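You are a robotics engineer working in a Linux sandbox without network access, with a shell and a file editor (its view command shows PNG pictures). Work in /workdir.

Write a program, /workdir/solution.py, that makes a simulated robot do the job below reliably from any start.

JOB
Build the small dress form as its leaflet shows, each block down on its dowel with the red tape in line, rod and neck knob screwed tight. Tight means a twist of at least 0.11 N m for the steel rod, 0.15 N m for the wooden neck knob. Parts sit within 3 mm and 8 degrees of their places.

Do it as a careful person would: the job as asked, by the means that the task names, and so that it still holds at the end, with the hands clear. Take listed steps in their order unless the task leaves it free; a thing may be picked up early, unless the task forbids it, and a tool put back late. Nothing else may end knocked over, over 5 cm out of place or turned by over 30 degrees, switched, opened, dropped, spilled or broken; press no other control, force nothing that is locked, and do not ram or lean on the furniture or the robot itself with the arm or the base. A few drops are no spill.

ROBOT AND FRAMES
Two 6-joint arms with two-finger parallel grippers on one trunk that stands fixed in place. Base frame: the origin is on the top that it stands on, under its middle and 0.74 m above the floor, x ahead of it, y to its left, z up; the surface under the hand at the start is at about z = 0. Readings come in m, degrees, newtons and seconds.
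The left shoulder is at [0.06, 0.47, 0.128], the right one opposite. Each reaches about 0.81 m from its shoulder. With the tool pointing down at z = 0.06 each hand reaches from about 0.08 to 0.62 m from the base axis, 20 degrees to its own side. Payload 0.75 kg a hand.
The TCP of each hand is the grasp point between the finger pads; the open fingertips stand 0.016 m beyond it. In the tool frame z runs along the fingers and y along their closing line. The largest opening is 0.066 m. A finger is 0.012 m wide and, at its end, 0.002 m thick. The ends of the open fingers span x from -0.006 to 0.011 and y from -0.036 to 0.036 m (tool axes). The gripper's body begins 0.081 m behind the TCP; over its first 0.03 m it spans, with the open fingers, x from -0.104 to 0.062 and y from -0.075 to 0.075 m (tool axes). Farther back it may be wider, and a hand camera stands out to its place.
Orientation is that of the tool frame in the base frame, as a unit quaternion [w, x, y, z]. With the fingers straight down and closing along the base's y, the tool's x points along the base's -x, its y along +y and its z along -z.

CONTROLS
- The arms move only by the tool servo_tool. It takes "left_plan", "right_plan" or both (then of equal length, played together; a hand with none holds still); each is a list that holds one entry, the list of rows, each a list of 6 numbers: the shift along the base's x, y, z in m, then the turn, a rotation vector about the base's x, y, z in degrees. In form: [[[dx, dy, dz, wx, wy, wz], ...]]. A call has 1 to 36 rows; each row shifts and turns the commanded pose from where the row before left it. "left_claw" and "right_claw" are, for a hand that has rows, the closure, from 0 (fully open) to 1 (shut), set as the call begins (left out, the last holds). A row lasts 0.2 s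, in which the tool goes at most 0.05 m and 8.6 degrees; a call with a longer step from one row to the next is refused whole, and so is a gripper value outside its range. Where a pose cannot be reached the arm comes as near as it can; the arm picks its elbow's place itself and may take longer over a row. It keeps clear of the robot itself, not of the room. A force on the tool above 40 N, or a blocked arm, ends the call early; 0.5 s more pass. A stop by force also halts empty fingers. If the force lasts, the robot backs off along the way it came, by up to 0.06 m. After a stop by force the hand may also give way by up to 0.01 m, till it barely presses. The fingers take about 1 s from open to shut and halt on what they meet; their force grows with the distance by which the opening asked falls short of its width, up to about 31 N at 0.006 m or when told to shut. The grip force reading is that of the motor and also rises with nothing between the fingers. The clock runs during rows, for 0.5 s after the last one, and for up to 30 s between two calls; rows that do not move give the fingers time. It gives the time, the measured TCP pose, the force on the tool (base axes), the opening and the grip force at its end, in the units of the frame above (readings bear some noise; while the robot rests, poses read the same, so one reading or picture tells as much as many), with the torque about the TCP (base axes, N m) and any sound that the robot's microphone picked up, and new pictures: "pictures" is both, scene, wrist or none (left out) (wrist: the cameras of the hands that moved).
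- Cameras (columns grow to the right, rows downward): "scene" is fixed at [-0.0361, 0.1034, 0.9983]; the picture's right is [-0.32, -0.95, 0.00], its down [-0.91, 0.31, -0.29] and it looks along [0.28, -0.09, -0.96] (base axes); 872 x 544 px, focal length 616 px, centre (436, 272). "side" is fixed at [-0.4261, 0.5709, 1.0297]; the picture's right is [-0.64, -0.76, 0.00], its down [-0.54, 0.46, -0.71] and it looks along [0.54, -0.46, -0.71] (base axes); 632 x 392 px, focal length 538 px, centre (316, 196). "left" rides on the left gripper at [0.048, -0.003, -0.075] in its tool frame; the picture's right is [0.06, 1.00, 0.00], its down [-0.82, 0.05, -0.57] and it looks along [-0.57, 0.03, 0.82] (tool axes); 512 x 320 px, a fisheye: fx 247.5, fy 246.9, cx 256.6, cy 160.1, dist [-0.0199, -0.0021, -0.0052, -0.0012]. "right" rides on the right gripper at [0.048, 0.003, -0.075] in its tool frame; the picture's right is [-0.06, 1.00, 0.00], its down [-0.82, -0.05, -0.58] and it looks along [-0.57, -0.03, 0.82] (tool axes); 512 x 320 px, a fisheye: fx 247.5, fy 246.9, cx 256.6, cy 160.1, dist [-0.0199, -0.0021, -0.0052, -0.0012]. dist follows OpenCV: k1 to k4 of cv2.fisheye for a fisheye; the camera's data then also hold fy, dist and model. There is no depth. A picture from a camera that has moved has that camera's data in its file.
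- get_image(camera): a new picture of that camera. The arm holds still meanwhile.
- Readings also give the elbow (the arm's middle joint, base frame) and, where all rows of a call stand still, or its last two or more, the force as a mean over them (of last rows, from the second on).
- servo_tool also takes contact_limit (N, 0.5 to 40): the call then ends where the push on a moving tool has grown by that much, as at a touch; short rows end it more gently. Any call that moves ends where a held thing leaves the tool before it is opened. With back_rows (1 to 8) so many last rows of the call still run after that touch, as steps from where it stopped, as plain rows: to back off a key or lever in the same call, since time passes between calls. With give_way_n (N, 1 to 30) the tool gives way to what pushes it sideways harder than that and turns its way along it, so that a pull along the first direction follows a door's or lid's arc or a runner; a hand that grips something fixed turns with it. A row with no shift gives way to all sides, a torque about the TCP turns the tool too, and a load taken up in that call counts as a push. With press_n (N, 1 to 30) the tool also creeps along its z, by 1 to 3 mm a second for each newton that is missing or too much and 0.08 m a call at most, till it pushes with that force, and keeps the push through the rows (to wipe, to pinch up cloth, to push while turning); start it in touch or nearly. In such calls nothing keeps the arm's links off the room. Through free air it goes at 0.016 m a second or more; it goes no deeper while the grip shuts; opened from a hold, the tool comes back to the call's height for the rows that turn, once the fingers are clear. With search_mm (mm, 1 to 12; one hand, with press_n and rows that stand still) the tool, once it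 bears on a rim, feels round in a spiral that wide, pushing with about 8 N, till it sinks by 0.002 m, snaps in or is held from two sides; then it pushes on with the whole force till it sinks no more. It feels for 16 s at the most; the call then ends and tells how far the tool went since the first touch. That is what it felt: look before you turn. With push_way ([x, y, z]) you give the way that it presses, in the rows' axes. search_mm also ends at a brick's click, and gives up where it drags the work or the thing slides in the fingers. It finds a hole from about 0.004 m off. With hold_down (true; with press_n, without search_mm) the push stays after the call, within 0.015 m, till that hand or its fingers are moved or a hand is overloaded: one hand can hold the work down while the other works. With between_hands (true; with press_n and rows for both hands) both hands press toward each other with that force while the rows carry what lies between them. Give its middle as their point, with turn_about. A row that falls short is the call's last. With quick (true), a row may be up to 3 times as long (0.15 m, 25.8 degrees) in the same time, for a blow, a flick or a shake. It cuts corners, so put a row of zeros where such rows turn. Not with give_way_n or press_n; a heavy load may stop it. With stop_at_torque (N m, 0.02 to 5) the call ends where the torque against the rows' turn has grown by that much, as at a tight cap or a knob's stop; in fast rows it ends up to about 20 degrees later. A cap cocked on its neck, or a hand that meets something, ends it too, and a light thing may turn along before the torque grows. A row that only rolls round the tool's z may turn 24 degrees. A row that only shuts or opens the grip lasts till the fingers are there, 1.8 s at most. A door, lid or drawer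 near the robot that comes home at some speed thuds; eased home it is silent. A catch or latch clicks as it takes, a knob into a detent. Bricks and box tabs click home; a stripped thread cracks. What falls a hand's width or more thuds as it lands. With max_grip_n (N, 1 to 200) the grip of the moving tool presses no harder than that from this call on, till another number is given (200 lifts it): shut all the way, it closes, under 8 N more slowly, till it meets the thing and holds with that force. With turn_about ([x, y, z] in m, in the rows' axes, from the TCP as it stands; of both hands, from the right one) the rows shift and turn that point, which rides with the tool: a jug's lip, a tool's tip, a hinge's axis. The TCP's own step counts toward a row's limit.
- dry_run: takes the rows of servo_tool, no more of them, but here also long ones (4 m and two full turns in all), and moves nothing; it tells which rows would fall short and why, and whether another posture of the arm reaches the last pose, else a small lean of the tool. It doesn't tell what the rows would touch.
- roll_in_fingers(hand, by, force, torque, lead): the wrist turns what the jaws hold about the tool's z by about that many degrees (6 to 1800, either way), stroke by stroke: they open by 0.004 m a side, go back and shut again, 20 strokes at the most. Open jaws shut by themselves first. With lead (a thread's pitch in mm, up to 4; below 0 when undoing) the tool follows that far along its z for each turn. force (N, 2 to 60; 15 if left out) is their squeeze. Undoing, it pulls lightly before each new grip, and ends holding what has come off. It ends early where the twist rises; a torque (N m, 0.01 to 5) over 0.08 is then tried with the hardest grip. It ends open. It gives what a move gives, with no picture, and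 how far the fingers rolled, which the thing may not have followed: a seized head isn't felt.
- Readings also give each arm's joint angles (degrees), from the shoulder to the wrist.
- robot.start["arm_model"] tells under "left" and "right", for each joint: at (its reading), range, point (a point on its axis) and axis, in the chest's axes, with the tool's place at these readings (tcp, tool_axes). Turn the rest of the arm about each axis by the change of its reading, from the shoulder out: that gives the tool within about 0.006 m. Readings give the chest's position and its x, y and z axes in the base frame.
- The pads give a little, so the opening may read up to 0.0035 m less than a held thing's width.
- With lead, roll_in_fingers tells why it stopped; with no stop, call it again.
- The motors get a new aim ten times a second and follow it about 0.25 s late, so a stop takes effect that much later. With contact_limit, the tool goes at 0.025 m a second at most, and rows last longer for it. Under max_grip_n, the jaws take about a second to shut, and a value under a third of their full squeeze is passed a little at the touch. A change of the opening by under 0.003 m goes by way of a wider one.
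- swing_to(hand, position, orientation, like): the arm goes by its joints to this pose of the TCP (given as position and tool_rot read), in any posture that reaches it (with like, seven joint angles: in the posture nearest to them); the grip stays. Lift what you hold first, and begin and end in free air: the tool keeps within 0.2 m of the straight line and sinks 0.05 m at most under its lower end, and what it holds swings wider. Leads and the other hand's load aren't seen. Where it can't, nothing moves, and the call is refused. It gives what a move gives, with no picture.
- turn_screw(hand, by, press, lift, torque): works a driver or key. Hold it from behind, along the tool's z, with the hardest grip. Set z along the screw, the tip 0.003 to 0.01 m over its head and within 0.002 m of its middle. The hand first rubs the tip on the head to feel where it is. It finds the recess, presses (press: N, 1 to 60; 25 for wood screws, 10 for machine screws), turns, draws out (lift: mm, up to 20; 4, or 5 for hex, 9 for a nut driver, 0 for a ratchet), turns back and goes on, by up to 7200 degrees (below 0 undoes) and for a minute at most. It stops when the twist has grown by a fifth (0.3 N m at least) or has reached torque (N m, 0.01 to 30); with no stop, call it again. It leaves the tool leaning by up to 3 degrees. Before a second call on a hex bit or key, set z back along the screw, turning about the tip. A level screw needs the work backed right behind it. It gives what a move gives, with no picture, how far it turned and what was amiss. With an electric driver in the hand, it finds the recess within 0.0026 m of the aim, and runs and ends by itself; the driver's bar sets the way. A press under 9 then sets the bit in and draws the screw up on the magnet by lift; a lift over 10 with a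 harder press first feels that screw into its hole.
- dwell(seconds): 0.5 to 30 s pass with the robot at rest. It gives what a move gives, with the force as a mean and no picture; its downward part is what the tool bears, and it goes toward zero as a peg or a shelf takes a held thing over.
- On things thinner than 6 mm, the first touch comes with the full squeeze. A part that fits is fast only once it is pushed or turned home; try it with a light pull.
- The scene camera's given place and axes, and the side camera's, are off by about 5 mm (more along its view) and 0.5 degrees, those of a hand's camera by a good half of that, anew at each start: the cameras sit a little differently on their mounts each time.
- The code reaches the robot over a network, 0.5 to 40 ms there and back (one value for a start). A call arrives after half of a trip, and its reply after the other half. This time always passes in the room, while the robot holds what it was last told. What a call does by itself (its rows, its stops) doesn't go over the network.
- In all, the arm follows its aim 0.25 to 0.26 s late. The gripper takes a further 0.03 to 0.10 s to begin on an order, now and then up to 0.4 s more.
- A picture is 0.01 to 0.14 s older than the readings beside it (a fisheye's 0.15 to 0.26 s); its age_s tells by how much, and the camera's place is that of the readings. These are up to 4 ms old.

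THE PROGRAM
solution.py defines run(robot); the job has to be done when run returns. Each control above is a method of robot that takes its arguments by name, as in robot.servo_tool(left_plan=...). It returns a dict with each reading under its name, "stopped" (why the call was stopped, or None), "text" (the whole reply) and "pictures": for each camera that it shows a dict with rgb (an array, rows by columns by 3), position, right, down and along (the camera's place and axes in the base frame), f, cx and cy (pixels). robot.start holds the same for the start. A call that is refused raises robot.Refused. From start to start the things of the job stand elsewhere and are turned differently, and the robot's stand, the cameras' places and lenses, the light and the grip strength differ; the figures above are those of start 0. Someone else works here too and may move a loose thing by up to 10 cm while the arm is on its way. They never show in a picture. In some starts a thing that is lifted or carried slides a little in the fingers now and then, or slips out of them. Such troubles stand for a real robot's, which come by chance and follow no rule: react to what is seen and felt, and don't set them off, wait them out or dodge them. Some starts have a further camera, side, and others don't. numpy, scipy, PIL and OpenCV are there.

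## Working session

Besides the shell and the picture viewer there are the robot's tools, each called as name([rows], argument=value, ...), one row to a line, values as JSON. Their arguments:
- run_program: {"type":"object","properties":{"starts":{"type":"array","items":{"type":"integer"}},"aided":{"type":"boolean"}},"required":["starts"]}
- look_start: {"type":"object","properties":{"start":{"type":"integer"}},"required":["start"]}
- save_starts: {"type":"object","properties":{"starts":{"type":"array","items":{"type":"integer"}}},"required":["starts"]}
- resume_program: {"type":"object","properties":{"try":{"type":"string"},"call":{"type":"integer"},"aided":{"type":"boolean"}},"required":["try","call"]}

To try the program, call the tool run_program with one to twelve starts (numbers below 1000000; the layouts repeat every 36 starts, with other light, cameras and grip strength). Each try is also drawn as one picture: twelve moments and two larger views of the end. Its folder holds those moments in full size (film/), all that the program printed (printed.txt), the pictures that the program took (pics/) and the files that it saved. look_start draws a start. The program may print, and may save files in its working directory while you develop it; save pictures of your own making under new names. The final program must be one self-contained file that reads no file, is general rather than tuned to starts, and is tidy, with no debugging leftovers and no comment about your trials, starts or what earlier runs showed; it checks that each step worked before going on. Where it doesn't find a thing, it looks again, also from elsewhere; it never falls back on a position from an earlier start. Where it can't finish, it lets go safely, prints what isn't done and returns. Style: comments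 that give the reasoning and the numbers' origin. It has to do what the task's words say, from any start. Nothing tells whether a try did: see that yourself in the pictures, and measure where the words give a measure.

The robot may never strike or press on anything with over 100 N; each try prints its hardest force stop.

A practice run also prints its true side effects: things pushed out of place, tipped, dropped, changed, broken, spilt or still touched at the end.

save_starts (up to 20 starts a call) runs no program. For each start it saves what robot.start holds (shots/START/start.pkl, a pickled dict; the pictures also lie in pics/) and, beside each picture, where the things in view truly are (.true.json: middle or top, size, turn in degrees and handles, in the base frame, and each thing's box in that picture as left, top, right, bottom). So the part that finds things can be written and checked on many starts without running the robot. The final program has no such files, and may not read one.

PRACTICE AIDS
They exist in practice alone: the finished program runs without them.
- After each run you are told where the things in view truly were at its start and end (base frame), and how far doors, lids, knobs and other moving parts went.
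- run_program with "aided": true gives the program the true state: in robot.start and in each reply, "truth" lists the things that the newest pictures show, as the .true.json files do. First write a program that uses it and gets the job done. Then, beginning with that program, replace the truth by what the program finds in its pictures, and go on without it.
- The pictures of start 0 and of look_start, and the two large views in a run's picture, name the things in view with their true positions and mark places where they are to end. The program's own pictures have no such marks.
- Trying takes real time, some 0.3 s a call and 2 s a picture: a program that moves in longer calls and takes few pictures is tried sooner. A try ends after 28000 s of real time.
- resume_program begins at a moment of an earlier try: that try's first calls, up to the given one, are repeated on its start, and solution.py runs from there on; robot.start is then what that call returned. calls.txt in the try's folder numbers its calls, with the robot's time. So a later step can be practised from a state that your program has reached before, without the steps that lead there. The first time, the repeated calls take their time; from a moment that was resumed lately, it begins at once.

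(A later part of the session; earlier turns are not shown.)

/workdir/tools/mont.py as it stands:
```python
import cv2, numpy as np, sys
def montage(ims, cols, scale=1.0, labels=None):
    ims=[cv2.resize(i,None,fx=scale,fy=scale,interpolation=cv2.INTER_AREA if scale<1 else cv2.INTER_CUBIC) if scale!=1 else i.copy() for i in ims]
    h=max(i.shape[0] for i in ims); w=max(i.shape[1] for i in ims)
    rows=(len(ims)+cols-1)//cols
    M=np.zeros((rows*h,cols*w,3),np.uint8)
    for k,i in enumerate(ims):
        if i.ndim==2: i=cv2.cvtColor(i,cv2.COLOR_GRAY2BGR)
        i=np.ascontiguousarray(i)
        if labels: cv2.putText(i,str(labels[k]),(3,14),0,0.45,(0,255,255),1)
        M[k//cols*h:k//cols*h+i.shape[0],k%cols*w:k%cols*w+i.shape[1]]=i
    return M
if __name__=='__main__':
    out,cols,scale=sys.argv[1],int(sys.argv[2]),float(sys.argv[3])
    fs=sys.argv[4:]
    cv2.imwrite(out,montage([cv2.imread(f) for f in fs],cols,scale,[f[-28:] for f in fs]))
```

View /workdir/v/a.png

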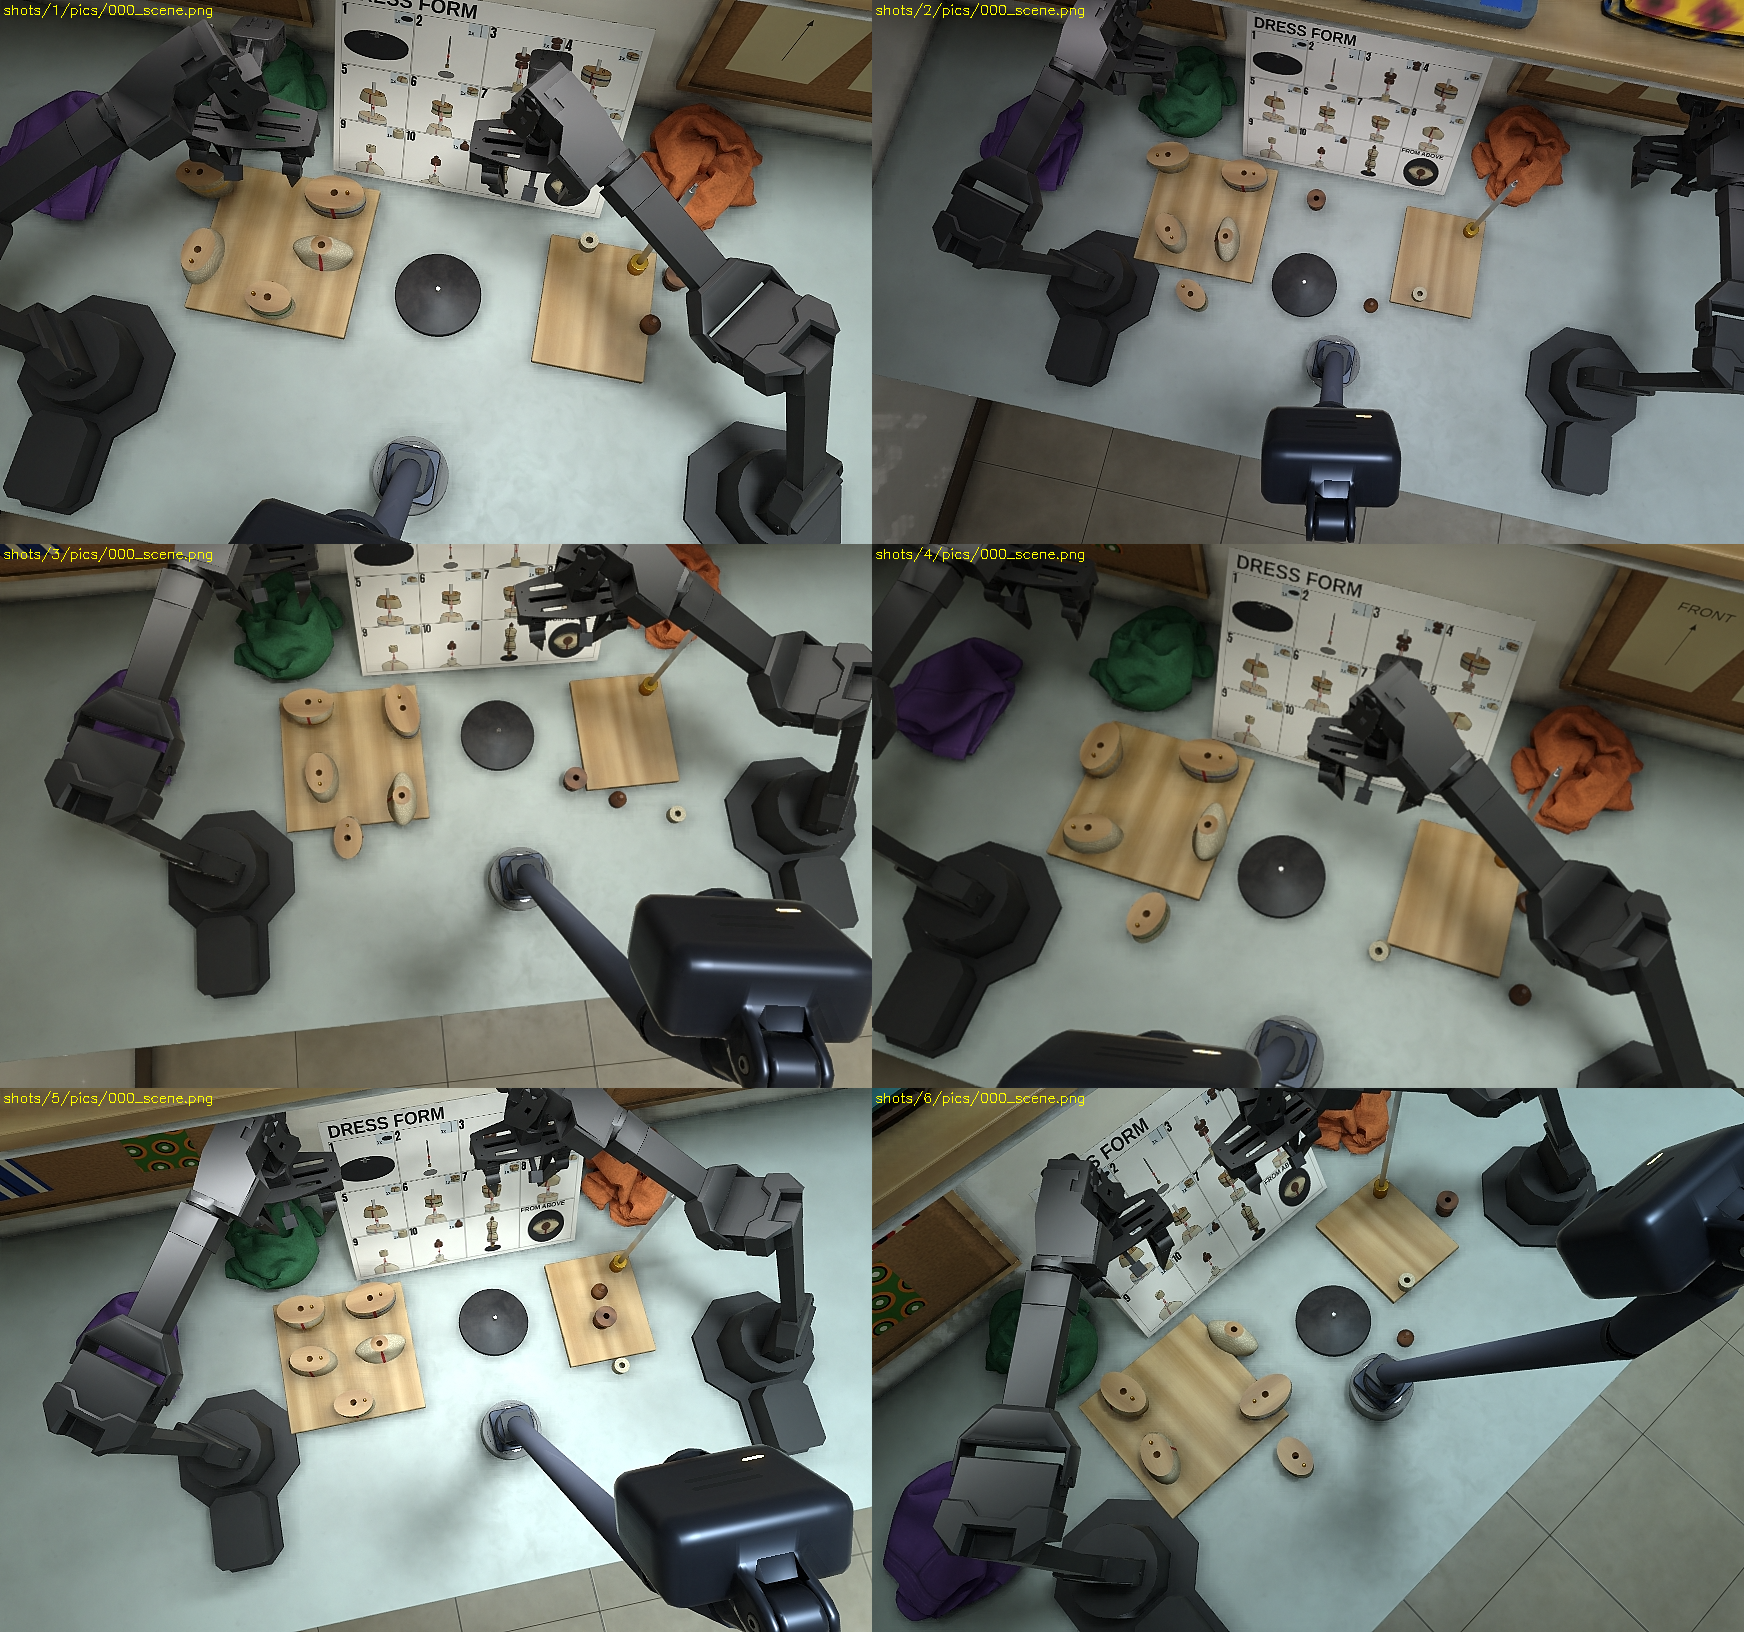

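```bash
cd /workdir; python3 - <<'E'
import json,pickle,glob
names=['dress form foot','steel rod','turned wooden riser','hip block','high hip block','waist block','bust block','shoulder block','neck piece','wooden neck knob']
alln=set()
for s in range(36):
    T={}
    for f in glob.glob(f'/workdir/shots/{s}/pics/*.true.json'):
        for th in json.load(open(f))['things']: T[th['name']]=th
    alln|=set(T)
    st=pickle.load(open(f'shots/{s}/start.pkl','rb'))
    o=f'{s:2d} '
    for n in names:
        if n in T:
            t=T[n]; o+='%3d,%4d,%2d,%4d%s|'%(t['centre'][0]*1000,t['centre'][1]*1000,t['foot_top_z'][0]*1000,t['yaw'],(' T%d'%t['tilt']) if t['tilt'] else '')
        else: o+=' -- |'
    print(o, 'side' in st['pictures'])
print(alln)
for s in range(0,36):
    st=pickle.load(open(f'shots/{s}/start.pkl','rb'))
    p=st['pictures']['scene']
    print(s,p['position'],p['f'],p['rgb'].shape,st['left_position'],st['right_position'],st['chest position'],st['arm_model']['left']['point'][0],st['pictures']['left']['f'])
E
```

```text
 0 280, -38, 0, 119|361,-317,12,  87|219,-362, 0,  57|376, 145,12, -84|130, 154, 0,  83|230, 251,12,  48|347, 303,12, -58|289, 143,12, -87|157,-251, 0,  31|283,-364, 0, -55| True
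 1 263,  15, 0, 130|360,-265,12,  90|354,-325, 0, 139|376, 195,12, -84|250, 368,12, 174|199, 249,12,  90|371, 396,-2,  92 T14|289, 193,12, -87|383,-190,12, -73|274,-294,12,  95| True
 2 139,  84, 0, -93|310,-215,12,  90|310,  96, 0, -30|326, 245,12, -84|185, 363,12,-140| 71, 291, 0,  57|332, 400,12, 109|192, 251,12,-169|163,-137,12, 106|125, -51, 0, 156| True
 3 254,   4, 0, 164|310,-265,12,  90|158,-114, 0, -77|302, 164,12,  12|206, 308,12,-178| 95, 271, 0,  -5 T13|322, 319,12, -94|152, 179,12, 176| 83,-278, 0, 140|119,-185, 0,-133| True
 4 242,  85, 0,  92|360,-215,12,  90|309,-265,-4, 173 T25|376, 245,12, -84|213, 368,12, 108|122, 240, 0, 167|339, 406,12, 178|268, 205,12,-173|176, -80,-3,  27 T29|176,-276, 0,-117| True
 5 201, -17, 0, -56|260,-265,12,  90|162,-210,12, -84|276, 195,12, -84|189, 317,12, -98| 97, 255,12, -91|273, 317,12, -94|189, 193,12, -87| 74,-223, 0, -64|216,-219,12,  39| True
 6 140, -29, 0,  11|259,-260,12,  89|160,-326, 0, 140|110, 146,12,  83|154, 329,12, -15| 11, 175, 0, 178|261, 308,12,-170|228, 114,-3,  22 T16|101,-163,12,-126| 34, -95, 0,  91| True
 7 277, -67, 0, -68|315,-305,12,  92|125,-299, 0, -40|326, 145,12, -84|229, 323,12, 111|131, 161,12, -58|323, 267,12, -94|239, 143,12, -87|333,-370, 0, -12|180,-369, 0, 173| True
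 8 192, -75, 0,-122|310,-315,12,  90|337,-227,12,  89|314, 142,12, -87|175, 347,-4, 149 T16|135, 236,12, -16|346, 344,-2, -89 T14|164,  79,-4,-168 T24|213,-330,12, 107| 74,-242, 0,  -2| True
 9 172,-137, 0, -90|326,-393,12,  89|269,-402,12, -35|324,  60,12, -84| 96, 114,-3, 136 T13|326, -65, 0, -92|330, 197,12, -81|214, 145,12, -77| 55,-223, 0, 175|313,-144, 0, 125| True
10 254,  -4, 0,  -4|310,-265,12,  90| 89,-293, 0, 147|326, 195,12, -84|231, 280,12, -83|105, 261,-2, 156 T16|323, 317,12, -94|201, 126,-5, 154 T22|261,-116, 0, -10|232,-283,12, 104| True
11 170,  -8, 0,  60|310,-265,12,  90|323, -28, 0, -77|326, 195,12, -84|226, 223,12, 130|323,  96, 0, -86|332, 405, 0,-169| 75, 229, 0, -43|103,-129, 0,  -9| 77,-190, 0,  27| True
12 249, -33, 0, -91|325,-251,12,  88|283, 107, 0, -19|326, 195,12, -84|191, 329,12, -98| 86, 228, 0,  -7 T11|323, 317,12, -94|213, 200,12,  38|117,-142, 0,  31|225,-328, 0, -29| True
13 207,-127, 0,-101|360,-415,12,  90|340,-353,12,-143|108,  52, 0,-178|247, 206,12, 137|205,  89,12,-178|363, -79, 0, -91|289,  43,12, -87|212,-246, 0,  49|373,-255, 0,-171| True
14 290, -73, 0, 104|360,-315,12,  90|106,-184, 0,-161|293,  91,12, -99|318, 367,-1,  73 T8|141, 136,-1,  -9 T12|374, 252,12, -94|181, 239,12, -12|174,-220, 0,  53|170,-350, 0,  58| True
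15 210, -77, 0, -77|360,-365,12,  90|160,-291, 0,  86|376,  95,12, -84|296, 308, 0,-176|355,-114, 0,  84|373, 217,12, -94|294, 113,12,  94|145,-345, 0,  52|380,  -8, 0, 163| True
16 279,  37, 0, -98|418,-241,12,  95|247,-101, 0,-163|406, 210,12, -84|269, 375,12,  22|417,  69, 0, -26|403, 332,12, -94|318, 208,12, -87|432,-147,12,  -9|164, -98, 0,-109| True
17 292,-120, 0,  93|360,-365,12,  90|385,-421, 0,-134|376,  95,12, -84|224, 251,12, -41|133,-222, 0, 103|358, 212,12, 150|255,   3, 0,   4|198,-318,12,-115|297,-330,12, -87| True
18 199, -54, 0,-105|360,-315,12,  90|170,-341, 0,-126|376, 145,12, -84|232, 109,12,-138|375, -13, 0, -73|376, 353,-4, -57 T13|192, 254,12, 169|161,-224, 0,  59|230,-262,12, -98| True
19 165,-110, 0, -76|315,-361,12,  89|300, -57, 0, 166|326,  95,12, -84|183, 242,12,  79|100, 111,-3, 132 T16|319, 211,12,  81|232,  58,12,  53|149,-205,-6, 180 T90|339,-158, 0, -59| True
20 285,  50, 0,  26|360,-215,12,  90|258,-145,12, -76|376, 245,12, -84|207, 346,12, -73|205, 245,12, -78|385, 394,12,  73|289, 243,12, -87|159, -78, 0,  48|137,-179, 0, 176| True
21 168,  32, 0,   7|307,-190,12,  99|177,-266, 0, 121|315, 205,12, -91|231, 466, 0,   2|259, 342,12,-104|125, 347,12,  38|204, 188,12, -69|314, -10, 0,  -2|293,-296, 0, 128| True
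22 316, -45, 0, 138|460,-315,12,  90|467,-232,12,  -7|479, 153,12, -84|391, 275,12, -98|349, 125,12, -70|483, 323,12, -77|295, 256,12,-117|356,-412, 0,-121|411,-392, 0,-152| True
23 215,   0, 0,  37|306,-270,12,  86|234,-220,12,-175|328, 207,12, -83|193, 318,12, -71| 97, 256,-3, -39 T15|322, 329,12, -93|240, 202,12, -86| 72,-153, 0, -76|126,-209, 0,-107| True
24 235,  11, 0,-180|320,-273,12,  85|307,-170,12, -46|326, 195,12, -84|218, 405,-2, -57 T10|154, 244,12, 121|323, 417, 0,  89|239, 193,12, -87|118,-264, 0,-156| 64, -74, 0,  74| True
25 215, -64, 0,  64|322,-315,12,  88|103,-227, 0, -12|328, 194,12, -87|141, 264,12, -14|104, 169,-2, 160 T16|329, 352,-2, -87 T13|230, 102,12, 153|344,-118, 0, -59|201,-411, 0, -32| True
26 229,  47, 0, -87|360,-265,12,  90|269, -97,-10, 152 T82|376, 195,12, -84|200, 325,12,-167|372, -85, 0,-159|115, 205, 0, -69|355, 312,12,-134|379, -18, 0,  84|370,  47, 0,  84| True
27 360, -28, 0, -46|399,-267,12,  91|284, 102, 0, -90|426, 195,12, -84|270, 347,12,  43|330, 233,12, -34|382, 406, 0,  48|157, 193, 0,-173|179,-156, 0,-173|331,-218,12,-137| True
28 280,   1, 0,  66|310,-265,12,  90|200,-325, 0, 118|326, 208,12, -85|240, 331,12, -99|131, 285,12,-153|324, 330,12, -95|238, 207,12, -88|161,-108,-1,-174 T90|280,-120,-1,  78 T32| True
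29 268, -83, 0,   6|367,-303,12,  93|379, -67, 0, 108|376, 145,12, -84|262, 319,12, -13|179, 189,12,   0|374, 304,12,  78|292, 106,12,  78|212,-189,12, -20|150,-348,-10, 107 T121| True
30 189,  52, 0, -88|276,-236,12,  94|170, -57, 0, 118|276, 195,12, -84|189, 317,12, -98| 92, 319,12, -54|273, 317,12, -94| 47, 209,-2, -77 T16| 51,-102, 0,-136| 39,-154, 0,  -5| True
31 265,  15, 0, -64|310,-265,12,  90|183,-208,12, -16|336, 166,12,  90|200, 347,12, 127|138, 224,12, 172|309, 328,12, -75|240, 162,12, -18|261,-233,12,-113|155,-117, 0, 122| True
32 231, -27, 0, -76|351,-269,12,  89|159,-290, 0,-113|376, 195,12, -84|235, 330,12, -31|202, 225,12, 110|373, 317,12, -94|289, 193,12, -87|287,-215,12, -60|353,  38, 0,  35| True
33 368, -42, 0,-162|410,-265,12,  90|238, -93, 0,  76|426, 199,12, -81|358, 362,12, -70|251, 223,12, 172|247, 359,12, -75|299, 133,12, -84|313,-273,12,  -9|444,-353, 0, 131| True
34 281,  -4, 0, -86|423,-251,12,  91|238,-342, 0, -94|312, 146,12, 100|270, 387,-3, 133 T14|426,  13, 0, -51|423, 314,12, -94|203, 259,-4, -64 T17|288,-186,12,-113|339,-321, 0, 164| True
35 342, -88, 0,   3|360,-315,12,  90|343,-400, 0, 102|262,  38, 0, -24|266, 357,-2,-126 T10|157, 253,-1, -10 T17|367, 106,12, -86|226, 157,12, -82|299,-286,12,  86|413,-193,-2, -81 T90| True
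{'folded teal shorts', 'dress form foot', 'folded yellow t-shirt', 'bust block', 'folded brown shorts', 'folded blue t-shirt', 'waist block', 'turned wooden riser', 'shoulder block', 'dress form leaflet', 'orange t-shirt', 'hip block', 'block board', 'purple shorts', 'steel rod', 'wooden neck knob', 'stem board', 'green t-shirt', 'thread stand base', 'neck piece', 'high hip block'}
0 [-0.0361  0.1034  0.9983] 616.1 (544, 872, 3) [0.3017, 0.185, 0.2937] [0.3442, -0.0805, 0.2369] [0.0001, -0.0001, 0.128] [0.06, 0.47, -0.048] 247.5
1 [-0.0765 -0.0452  1.0591] 747.3 (544, 872, 3) [0.2761, 0.2225, 0.3042] [0.3425, -0.0805, 0.2374] [-0.0001, 0.0001, 0.1279] [0.06, 0.47, -0.048] 247.5
2 [-0.0924  0.0315  1.1542] 594.9 (544, 872, 3) [0.3457, 0.4016, 0.2726] [0.3947, -0.4696, 0.2024] [0.0, -0.0, 0.1281] [0.06, 0.47, -0.048] 247.5
3 [-0.0826  0.1476  1.002 ] 607.6 (544, 872, 3) [0.3908, 0.3203, 0.2593] [0.2829, -0.0598, 0.2762] [-0.0001, -0.0001, 0.128] [0.06, 0.47, -0.048] 247.5
4 [-0.1228 -0.0687  1.0184] 747.3 (544, 872, 3) [0.3836, 0.4302, 0.274] [0.2871, -0.0168, 0.2369] [0.0001, 0.0001, 0.1281] [0.06, 0.47, -0.048] 247.5
5 [-0.0679  0.1482  0.9884] 563.1 (544, 872, 3) [0.327, 0.2617, 0.276] [0.3471, -0.0593, 0.2364] [0.0001, -0.0, 0.128] [0.06, 0.47, -0.048] 247.5
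6 [-0.1183  0.2743  0.9915] 624.0 (544, 872, 3) [0.3028, 0.1822, 0.2388] [0.283, -0.0485, 0.2677] [-0.0, 0.0001, 0.1281] [0.06, 0.47, -0.048] 247.5
7 [-0.1608  0.0218  1.0543] 747.3 (544, 872, 3) [0.3171, 0.156, 0.2692] [0.3184, -0.1545, 0.2384] [-0.0, 0.0, 0.1281] [0.06, 0.47, -0.048] 247.5
8 [-0.0955  0.0993  1.0248] 705.4 (544, 872, 3) [0.3328, 0.1162, 0.238] [0.3321, -0.1174, 0.2377] [-0.0001, 0.0001, 0.1281] [0.06, 0.47, -0.048] 247.5
9 [-0.0827 -0.1105  0.9911] 747.3 (544, 872, 3) [0.288, 0.0076, 0.2368] [0.3165, -0.2732, 0.2862] [0.0001, -0.0001, 0.128] [0.06, 0.47, -0.048] 247.5
10 [-0.1319  0.0951  0.9915] 603.9 (544, 872, 3) [0.2964, 0.1935, 0.2654] [0.2765, -0.0779, 0.2866] [-0.0001, -0.0001, 0.1279] [0.06, 0.47, -0.048] 247.5
11 [0.0081 0.2262 1.0476] 573.3 (544, 872, 3) [0.3081, 0.1734, 0.2392] [0.278, -0.0726, 0.2746] [-0.0, 0.0, 0.1281] [0.06, 0.47, -0.048] 247.5
12 [-0.2379  0.2273  1.325 ] 747.3 (544, 872, 3) [0.3874, 0.277, 0.2387] [0.3511, -0.0412, 0.2282] [-0.0, 0.0, 0.128] [0.06, 0.47, -0.048] 247.5
13 [-0.1193  0.1853  1.0973] 615.0 (544, 872, 3) [0.3954, 0.4692, 0.2605] [0.334, -0.2519, 0.2678] [-0.0002, 0.0, 0.1279] [0.06, 0.47, -0.048] 247.5
14 [-0.1622  0.0858  1.0012] 675.5 (544, 872, 3) [0.3259, 0.1372, 0.2383] [0.3351, -0.1062, 0.2373] [-0.0, 0.0001, 0.128] [0.06, 0.47, -0.048] 247.5
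15 [ 0.2049 -0.2538  1.0106] 561.1 (544, 872, 3) [0.2812, 0.065, 0.2824] [0.2727, -0.2261, 0.3155] [0.0, 0.0001, 0.1279] [0.06, 0.47, -0.048] 247.5
16 [0.3677 0.0633 1.0197] 703.1 (544, 872, 3) [0.2971, 0.1923, 0.2897] [0.3304, -0.1212, 0.2378] [0.0001, -0.0, 0.1281] [0.06, 0.47, -0.048] 247.5
17 [-0.3493 -0.0467  1.4371] 747.3 (544, 872, 3) [0.3947, 0.4685, 0.2024] [0.2635, -0.3254, 0.3664] [-0.0, 0.0, 0.128] [0.06, 0.47, -0.048] 247.5
18 [-0.0372 -0.057   1.0262] 742.4 (544, 872, 3) [0.313, 0.1641, 0.2388] [0.3264, -0.1328, 0.2686] [-0.0, -0.0001, 0.128] [0.06, 0.47, -0.048] 247.5
19 [-0.0833 -0.176   1.0006] 733.0 (544, 872, 3) [0.3478, 0.0603, 0.2362] [0.2802, -0.2165, 0.3129] [0.0, -0.0002, 0.1282] [0.06, 0.47, -0.048] 247.5
20 [-0.1569 -0.0015  1.0657] 747.3 (544, 872, 3) [0.3525, 0.3046, 0.2395] [0.3945, -0.4702, 0.2019] [0.0001, -0.0, 0.128] [0.06, 0.47, -0.048] 247.5
21 [-0.1558 -0.0391  1.1256] 747.3 (544, 872, 3) [0.3674, 0.3772, 0.2877] [0.3965, -0.4715, 0.2804] [-0.0001, 0.0001, 0.1279] [0.06, 0.47, -0.048] 247.5
22 [ 0.1165 -0.2243  1.0391] 678.4 (544, 872, 3) [0.3138, 0.1628, 0.2387] [0.3367, -0.1034, 0.2373] [-0.0001, 0.0, 0.128] [0.06, 0.47, -0.048] 247.5
23 [-0.0473  0.1799  1.0063] 482.0 (544, 872, 3) [0.3191, 0.2714, 0.2993] [0.281, -0.0602, 0.2691] [-0.0, -0.0001, 0.1278] [0.06, 0.47, -0.048] 247.5
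24 [-0.0334 -0.0343  1.0365] 747.3 (544, 872, 3) [0.3503, 0.2284, 0.2392] [0.3493, -0.0413, 0.2364] [0.0, 0.0001, 0.128] [0.06, 0.47, -0.048] 247.5
25 [-0.1157  0.2187  1.0366] 598.0 (544, 872, 3) [0.3234, 0.1431, 0.2377] [0.3188, -0.1501, 0.2387] [0.0, -0.0, 0.1279] [0.06, 0.47, -0.048] 247.5
26 [-0.2165 -0.0667  1.2754] 747.3 (544, 872, 3) [0.3031, 0.1823, 0.239] [0.2826, -0.0495, 0.2589] [0.0, 0.0001, 0.1282] [0.06, 0.47, -0.048] 247.5
27 [-0.2331 -0.1163  1.3294] 747.3 (544, 872, 3) [0.288, 0.2064, 0.314] [0.2787, -0.0712, 0.2777] [-0.0001, 0.0001, 0.1281] [0.06, 0.47, -0.048] 247.5
28 [-0.1491 -0.0248  1.0012] 747.3 (544, 872, 3) [0.3422, 0.2406, 0.239] [0.2877, -0.0111, 0.2369] [-0.0001, -0.0002, 0.128] [0.06, 0.47, -0.048] 247.5
29 [-0.1435 -0.0381  0.9764] 747.3 (544, 872, 3) [0.3347, 0.1121, 0.2376] [0.3277, -0.1322, 0.2641] [0.0, 0.0001, 0.1278] [0.06, 0.47, -0.048] 247.5
30 [-0.1455 -0.0069  1.1104] 703.9 (544, 872, 3) [0.2797, 0.3125, 0.3321] [0.3945, -0.4686, 0.202] [0.0001, -0.0001, 0.1281] [0.06, 0.47, -0.048] 247.5
31 [-0.1094 -0.1745  0.9657] 747.3 (544, 872, 3) [0.3539, 0.2222, 0.2386] [0.3428, -0.0788, 0.237] [0.0, -0.0001, 0.1281] [0.06, 0.47, -0.048] 247.5
32 [-0.0528 -0.1904  0.9472] 655.7 (544, 872, 3) [0.2867, 0.2083, 0.2854] [0.3498, -0.0496, 0.2364] [0.0001, 0.0001, 0.128] [0.06, 0.47, -0.048] 247.5
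33 [-0.0067 -0.0336  1.0794] 747.3 (544, 872, 3) [0.3131, 0.1641, 0.239] [0.3415, -0.083, 0.2372] [0.0, -0.0, 0.1279] [0.06, 0.47, -0.048] 247.5
34 [-0.1208  0.0029  0.9949] 747.3 (544, 872, 3) [0.3071, 0.175, 0.2394] [0.3437, -0.0749, 0.2586] [0.0001, 0.0001, 0.128] [0.06, 0.47, -0.048] 247.5
35 [-0.1345 -0.0256  1.0667] 747.3 (544, 872, 3) [0.3202, 0.1504, 0.2618] [0.3263, -0.1357, 0.2384] [0.0001, 0.0001, 0.128] [0.06, 0.47, -0.048] 247.5
```

```bash
cd /workdir; cat > solution.py <<'E'
import numpy as np, cv2, os, sys, time
from scipy.spatial.transform import Rotation as Rot
def q2R(q): return Rot.from_quat([q[1],q[2],q[3],q[0]]).as_matrix()
DOWN=np.diag([-1.,1,-1])
def run(robot):
    print(os.getcwd(), [a for a in dir(robot) if not a.startswith('_')])
    last=robot.start
    print(last.get('truth'))
    cmd={h:(np.array(last[h+'_position']),q2R(last[h+'_tool_rot'])) for h in('left','right')}
    def go(h,p,R,**k):
        p0,R0=cmd[h]; d=np.array(p)-p0; w=Rot.from_matrix(R@R0.T).as_rotvec(degrees=True)
        n=int(max(np.linalg.norm(d)/0.03,np.linalg.norm(w)/8)+1)
        t=time.time()
        r=robot.servo_tool(**{h+'_plan':[[list(d/n)+list(w/n)]*n+[[0]*6]*2]},**k)
        cmd[h]=(np.array(p),R)
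        print(h,np.round(p,4),'err',np.round(1000*(np.array(r[h+'_position'])-p),1),np.round(Rot.from_matrix(q2R(r[h+'_tool_rot'])@R.T).as_rotvec(degrees=True),1),r[h+'_contact_force'],r['stopped'],r['t'],round(time.time()-t,2))
        return r
    r=go('left',[0.25,0.35,0.3],DOWN)
    print(r['text']); print(list(r.keys()))
    Rt=Rot.from_euler('y',-15,degrees=True).as_matrix()@DOWN
    for x,z in((0.40,0.09),(0.45,0.16),(0.49,0.23)):
        for y in(0.11,0.01,-0.09,-0.19):
            r=go('right',[x-0.02,y,z],Rt,pictures='wrist')
    print(r['text'])
    r=go('right',[0.25,-0.1,0.35],DOWN)
    r=go('right',[0.2,-0.45,0.35],DOWN,pictures='both')
    print(r['text'])
E
```

```text
(no output)
```

run_program(starts=[0], aided=true)

```text
start 0: the program ran to its end; ended at 27 s after 15 calls; force stops 0; side effects: none; picture: runs/003_start0/film.png
truly, at the start (base frame, m): dress form foot middle [0.28, -0.038, 0.017], turned 119.0 degrees; turned wooden riser middle [0.219, -0.362, 0.016], turned 57.0 degrees; hip block middle [0.376, 0.145, 0.035], turned -84.0 degrees; high hip block middle [0.13, 0.154, 0.02], turned 83.0 degrees; waist block middle [0.23, 0.251, 0.034], turned 48.0 degrees; bust block middle [0.347, 0.303, 0.039], turned -58.0 degrees; shoulder block middle [0.289, 0.143, 0.031], turned -87.0 degrees; neck piece middle [0.157, -0.251, 0.009], turned 31.0 degrees; steel rod middle [0.361, -0.317, 0.149], turned 87.0 degrees; wooden neck knob middle [0.283, -0.364, 0.015], turned -55.0 degrees; dress form leaflet middle [0.525, -0.045, 0.133], turned -90.0 degrees; block board middle [0.29, 0.205, 0.006], turned -90.0 degrees; stem board middle [0.294, -0.264, 0.012], turned -93.0 degrees; green t-shirt middle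 [0.533, 0.304, 0.029], its own corners (two of the hem, then the upper outer ends) [[0.553, 0.352, 0.002], [0.547, 0.286, 0.001], [0.553, 0.218, 0.001], [0.495, 0.369, 0.001]], the middle of its top edge [0.518, 0.249, 0.022], 20% lying open; folded brown shorts middle [0.482, 0.281, 0.627], turned -91.0 degrees; folded teal shorts middle [0.485, 0.278, 0.643], turned -89.0 degrees
truly, at the end (base frame, m): dress form foot middle [0.28, -0.038, 0.017], turned 119.0 degrees; turned wooden riser middle [0.219, -0.362, 0.016], turned 57.0 degrees; hip block middle [0.376, 0.145, 0.035], turned -84.0 degrees; high hip block middle [0.13, 0.154, 0.02], turned 83.0 degrees; waist block middle [0.23, 0.251, 0.034], turned 48.0 degrees; bust block middle [0.347, 0.303, 0.039], turned -58.0 degrees; shoulder block middle [0.289, 0.143, 0.031], turned -87.0 degrees; neck piece middle [0.157, -0.251, 0.009], turned 31.0 degrees; steel rod middle [0.361, -0.317, 0.149], turned 88.0 degrees; wooden neck knob middle [0.283, -0.364, 0.015], turned -55.0 degrees; block board middle [0.29, 0.205, 0.006], turned -90.0 degrees; purple shorts middle [0.365, 0.584, 0.022], its own corners (two of the hem, then the upper outer ends) [[0.342, 0.528, 0.002], [0.347, 0.637, 0.001], [0.37, 0.631, 0.015], [0.392, 0.623, 0.001]], the middle of its top edge [0.349, 0.67, 0.024], 29% lying open; green t-shirt middle [0.533, 0.304, 0.029], its own corners (two of the hem, then the upper outer ends) [[0.553, 0.352, 0.002], [0.547, 0.286, 0.001], [0.553, 0.218, 0.001], [0.495, 0.369, 0.001]], the middle of its top edge [0.518, 0.249, 0.022], 20% lying open; stem board middle [0.294, -0.264, 0.012], turned -93.0 degrees; folded brown shorts middle [0.482, 0.281, 0.627], turned -91.0 degrees; folded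 teal shorts middle [0.485, 0.278, 0.643], turned -89.0 degrees
2.3, 1.6, 0.6] None 14.9 2.31
right [ 0.43 -0.19  0.16] err [ -28.9 -153.2   63. ] [-0.2  8.5  0.3] [2.9, 0.7, 0.2] None 16.6 2.09
right [0.47 0.11 0.23] err [ -39.  -227.    46.6] [-0.4  8.2  0.8] [-1.4, -1.1, 0.4] None 19.0 3.03
right [0.47 0.01 0.23] err [ -36.7 -222.8   42.1] [-0.6  8.6  0.2] [3.6, 3.9, 1.3] None 20.8 2.41
right [ 0.47 -0.09  0.23] err [ -36.7 -225.1   43.6] [-0.3  8.6  0.2] [3.0, 0.2, 1.9] None 22.5 2.47
right [ 0.47 -0.19  0.23] err [ -38.1 -225.1   45.8] [0.2 8.7 0.3] [3.6, 0.6, 0.9] None 24.3 2.58
t: 24.3
left_position: [0.2511, 0.3485, 0.3027]
left_tool_rot: [-0.001, 0.0, 1.0, -0.003]
left_contact_force: [0.2, -0.8, 0.5]
left_mean force: [0.23, -0.63, 0.51]
left_moment: [0.0, -0.04, 0.01]
left_grip_width: 0.066
left_grip_force: 0.1
left_joint angles: [32.1, -23.3, 0.0, 98.8, 0.4, 104.5, 32.1]
left_elbow: [0.0059, 0.5044, 0.4253]
right_position: [0.4319, -0.4151, 0.2758]
right_tool_rot: [0.055, -0.002, 0.998, 0.002]
right_contact_force: [3.6, 0.6, 0.9]
right_mean force: [3.22, 0.43, 1.82]
right_moment: [-0.05, 0.06, -0.05]
right_grip_width: 0.0658
right_grip_force: 0.0
right_joint angles: [8.7, -0.4, 0.0, 81.6, -0.7, 92.5, 8.4]
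right_elbow: [0.115, -0.4586, 0.4272]
right joints allow a turn about the tool's z of: [160.0, -180.0]
chest position: [0.0001, -0.0001, 0.128]
chest axes: [[1.0, 0.0, 0.0], [0.0, 1.0, 0.0], [0.0, 0.0, 1.0]]
right [ 0.25 -0.1   0.35] err [ -16.2 -232.2   34.3] [-0.3  6.7  0.3] [0.2, -1.0, -1.5] None 26.6 2.14
right [ 0.2  -0.45  0.35] err [30.  99.6 37.6] [0.3 5.8 0. ] [1.7, 1.3, 3.1] None 27.3 2.32
t: 27.3
left_position: [0.2511, 0.3486, 0.3027]
left_tool_rot: [-0.001, 0.0, 1.0, -0.003]
left_contact_force: [0.0, 0.0, 0.1]
left_moment: [0.01, 0.02, 0.05]
left_grip_width: 0.066
left_grip_force: 0.1
left_joint angles: [32.1, -23.4, 0.0, 98.8, 0.5, 104.5, 32.1]
left_elbow: [0.0059, 0.5044, 0.4253]
right_position: [0.23, -0.3504, 0.3876]
right_tool_rot: [-0.051, 0.0, 0.999, 0.003]
right_contact_force: [1.7, 1.3, 3.1]
right_moment: [-0.02, 0.01, -0.05]
right_grip_width: 0.0658
right_grip_force: 0.1
right_joint angles: [31.8, -17.4, 0.0, 76.4, 4.3, 125.7, 34.1]
right_elbow: [0.0328, -0.4875, 0.4338]
right hand out of reach, approached as far as the arm can: row 1 (row 1: joint 5 at its end (1 is at the shoulder); short by 0.011 m and 0.0 degrees)
right joints allow a turn about the tool's z of: [140.0, -200.0]
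chest position: [0.0001, -0.0001, 0.128]
chest axes: [[1.0, 0.0, 0.0], [0.0, 1.0, 0.0], [0.0, 0.0, 1.0]]
```

```bash
cd /workdir; ls runs/003_start0 runs/003_start0/*; cut -c1-420 runs/003_start0/printed.txt | head -40; cut -c1-300 runs/003_start0/calls.txt
```

```text
runs/003_start0/calls.txt
runs/003_start0/film.png
runs/003_start0/printed.txt
runs/003_start0/solution.py

runs/003_start0:
calls.txt
film
film.png
pics
printed.txt
solution.py

runs/003_start0/film:
00_0s.png
01_6s.png
02_6s.png
03_11s.png
04_11s.png
05_17s.png
06_17s.png
07_23s.png
08_23s.png
09_27s.png
10_27s.png
11_27s.png

runs/003_start0/pics:
000_left.json
000_left.png
000_right.json
000_right.png
000_scene.json
000_scene.png
000_side.json
000_side.png
002_right.json
002_right.png
003_right.json
003_right.png
005_right.json
005_right.png
006_right.json
006_right.png
007_right.json
007_right.png
009_right.json
009_right.png
010_right.json
010_right.png
011_right.json
011_right.png
013_right.json
013_right.png
014_right.json
014_right.png
015_right.json
015_right.png
017_right.json
017_right.png
019_right.json
019_right.png
019_scene.json
019_scene.png
/workdir/runs/003_start0 ['Refused', 'start']
[{'name': 'dress form foot', 'centre': [0.28, -0.038, 0.017], 'size': [0.128, 0.128, 0.034], 'yaw': 119.0, 'tilt': 0, 'foot_top_z': [0.0, 0.034]}, {'name': 'turned wooden riser', 'centre': [0.219, -0.362, 0.016], 'size': [0.038, 0.038, 0.032], 'yaw': 57.0, 'tilt': 0, 'foot_top_z': [0.0, 0.032]}, {'name': 'hip block', 'centre': [0.376, 0.145, 0.035], 'size': [0.092, 0.056, 0.046], 'yaw': -84.0, 'tilt': 0, 'foot_top_z'
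left [0.25 0.35 0.3 ] err [ 2.3 -2.7  4. ] [-0.5 -0.1 -0.1] [1.3, -0.7, 1.0] None 2.2 1.77
t: 2.2
left_position: [0.2523, 0.3473, 0.304]
left_tool_rot: [0.001, 0.001, 1.0, -0.004]
left_contact_force: [1.3, -0.7, 1.0]
left_mean force: [1.19, -0.83, 1.33]
left_moment: [0.0, -0.01, 0.05]
left_grip_width: 0.066
left_grip_force: 0.1
left_joint angles: [32.2, -23.2, 0.0, 98.4, 0.4, 104.4, 32.2]
left_elbow: [0.0059, 0.5044, 0.4253]
right_position: [0.3442, -0.0805, 0.237]
right_tool_rot: [-0.006, -0.003, 1.0, -0.01]
right_contact_force: [-0.8, -1.0, -0.6]
right_mean force: [-0.54, -0.74, -0.71]
right_moment: [0.03, -0.04, 0.01]
right_grip_width: 0.0658
right_grip_force: 0.0
right_joint angles: [53.9, 28.7, 0.0, 46.9, 0.0, 105.7, 53.5]
right_elbow: [0.1729, -0.3093, 0.3631]
left joints allow a turn about the tool's z of: [200.0, -140.0]
chest position: [0.0001, -0.0001, 0.128]
chest axes: [[1.0, 0.0, 0.0], [0.0, 1.0, 0.0], [0.0, 0.0, 1.0]]
['stopped', 'text', 't', 'left_position', 'left_tool_rot', 'left_contact_force', 'left_mean force', 'left_moment', 'left_grip_width', 'left_grip_force', 'left_joint angles', 'left_elbow', 'right_position', 'right_tool_rot', 'right_contact_force', 'right_mean force', 'right_moment', 'right_grip_width', 'right_grip_force', 'right_joint angles', 'right_elbow', "left joints allow a turn about the tool's z of", 'chest pos
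right [0.38 0.11 0.09] err [-19.4 -96.7  75.2] [-0.5  8.   0.3] [-0.6, -1.5, 0.4] None 3.8 2.23
right [0.38 0.01 0.09] err [-19.7 -98.3  69.2] [-1.1  8.2  0.1] [3.0, 4.6, 0.4] None 5.6 2.26
right [ 0.38 -0.09  0.09] err [-18.4 -96.4  74. ] [-0.6  8.2  0.2] [2.1, 1.8, -0.3] None 7.3 2.29
right [ 0.38 -0.19  0.09] err [-19.1 -96.5  77.1] [-0.2  8.3  0.4] [2.4, 3.2, 1.4] None 9.0 2.38
right [0.43 0.11 0.16] err [ -27.6 -157.    60.8] [-0.5  8.1  0.6] [-1.3, -1.8, -0.7] None 11.4 3.51
right [0.43 0.01 0.16] err [ -28.5 -154.6   56.3] [-0.9  8.5  0.1] [2.9, 3.9, 1.7] None 13.2 2.47
right [ 0.43 -0.09  0.16] err [ -29.4 -154.1   61.9] [-0.4  8.3  0.2] [2.3, 1.6, 0.6] None 14.9 2.31
right [ 0.43 -0.19  0.16] err [ -28.9 -153.2   63. ] [-0.2  8.5  0.3] [2.9, 0.7, 0.2] None 16.6 2.09
right [0.47 0.11 0.23] err [ -39.  -227.    46.6] [-0.4  8.2  0.8] [-1.4, -1.1, 0.4] None 19.0 3.03
right [0.47 0.01 0.23] err [ -36.7 -222.8   42.1] [-0.6  8.6  0.2] [3.6, 3.9, 1.3] None 20.8 2.41
right [ 0.47 -0.09  0.23] err [ -36.7 -225.1   43.6] [-0.3  8.6  0.2] [3.0, 0.2, 1.9] None 22.5 2.47
right [ 0.47 -0.19  0.23] err [ -38.1 -225.1   45.8] [0.2 8.7 0.3] [3.6, 0.6, 0.9] None 24.3 2.58
t: 24.3
left_position: [0.2511, 0.3485, 0.3027]
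1 2.2 s servo_tool
2 3.8 s servo_tool
3 5.6 s servo_tool
4 7.3 s servo_tool
5 9.0 s servo_tool
6 11.4 s servo_tool
7 13.2 s servo_tool
8 14.9 s servo_tool
9 16.6 s servo_tool
10 19.0 s servo_tool
11 20.8 s servo_tool
12 22.5 s servo_tool
13 24.3 s servo_tool
14 26.6 s servo_tool
15 27.3 s servo_tool
```

View /workdir/runs/003_start0/film.png

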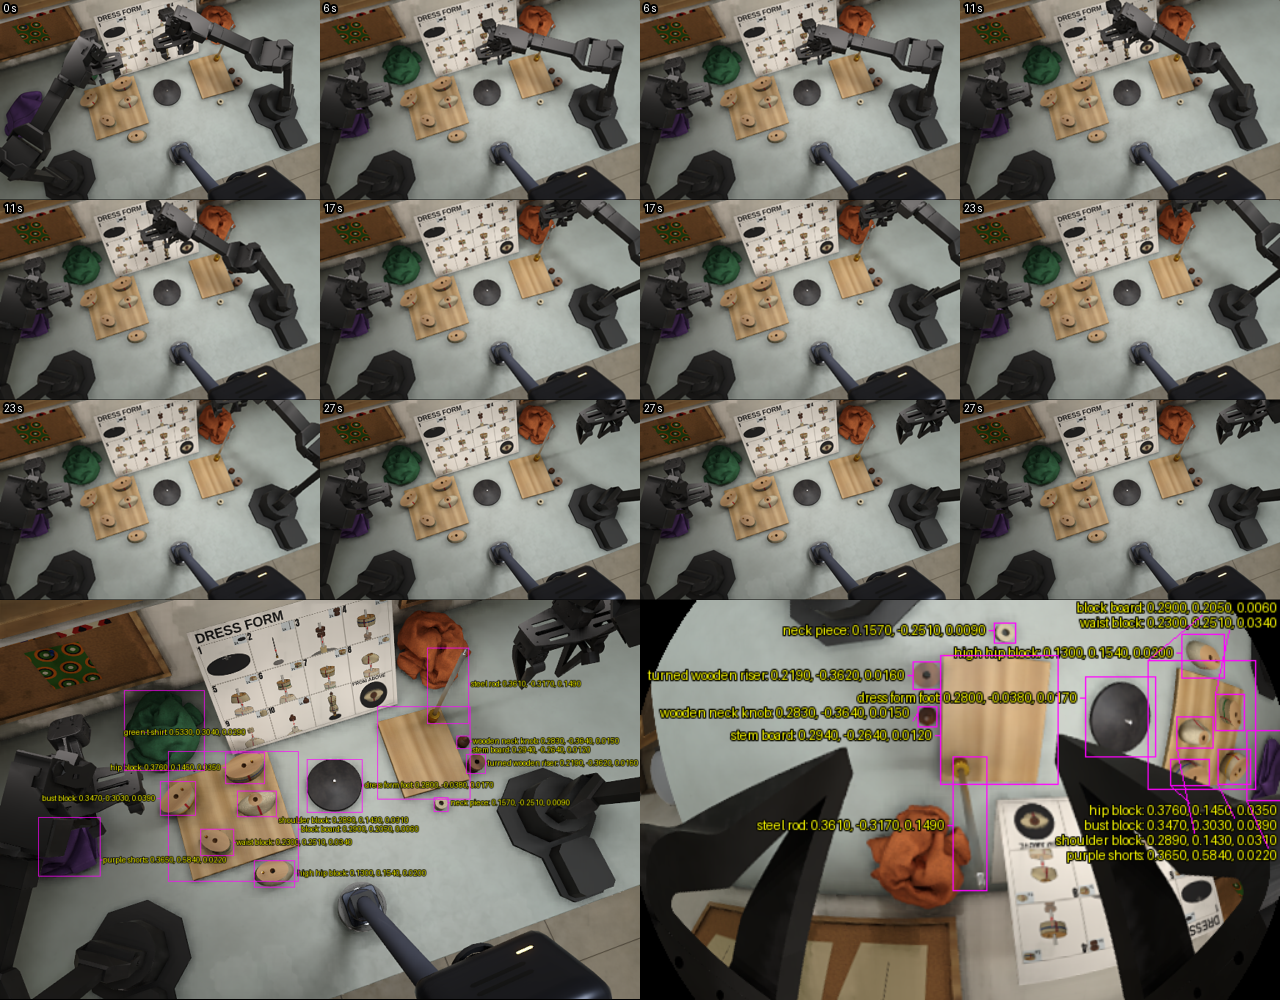

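```bash
cd /workdir; python3 - <<'E'
import cv2,sys
sys.path.insert(0,'tools')
from mont import montage
ims=[cv2.imread(f'runs/003_start0/pics/{n}_right.png')[::-1,::-1][0:240,100:412] for n in('002','003','005','007')]
cv2.imwrite('v/a.png',montage(ims,2,2.8))
E
```

```text
(no output)
```

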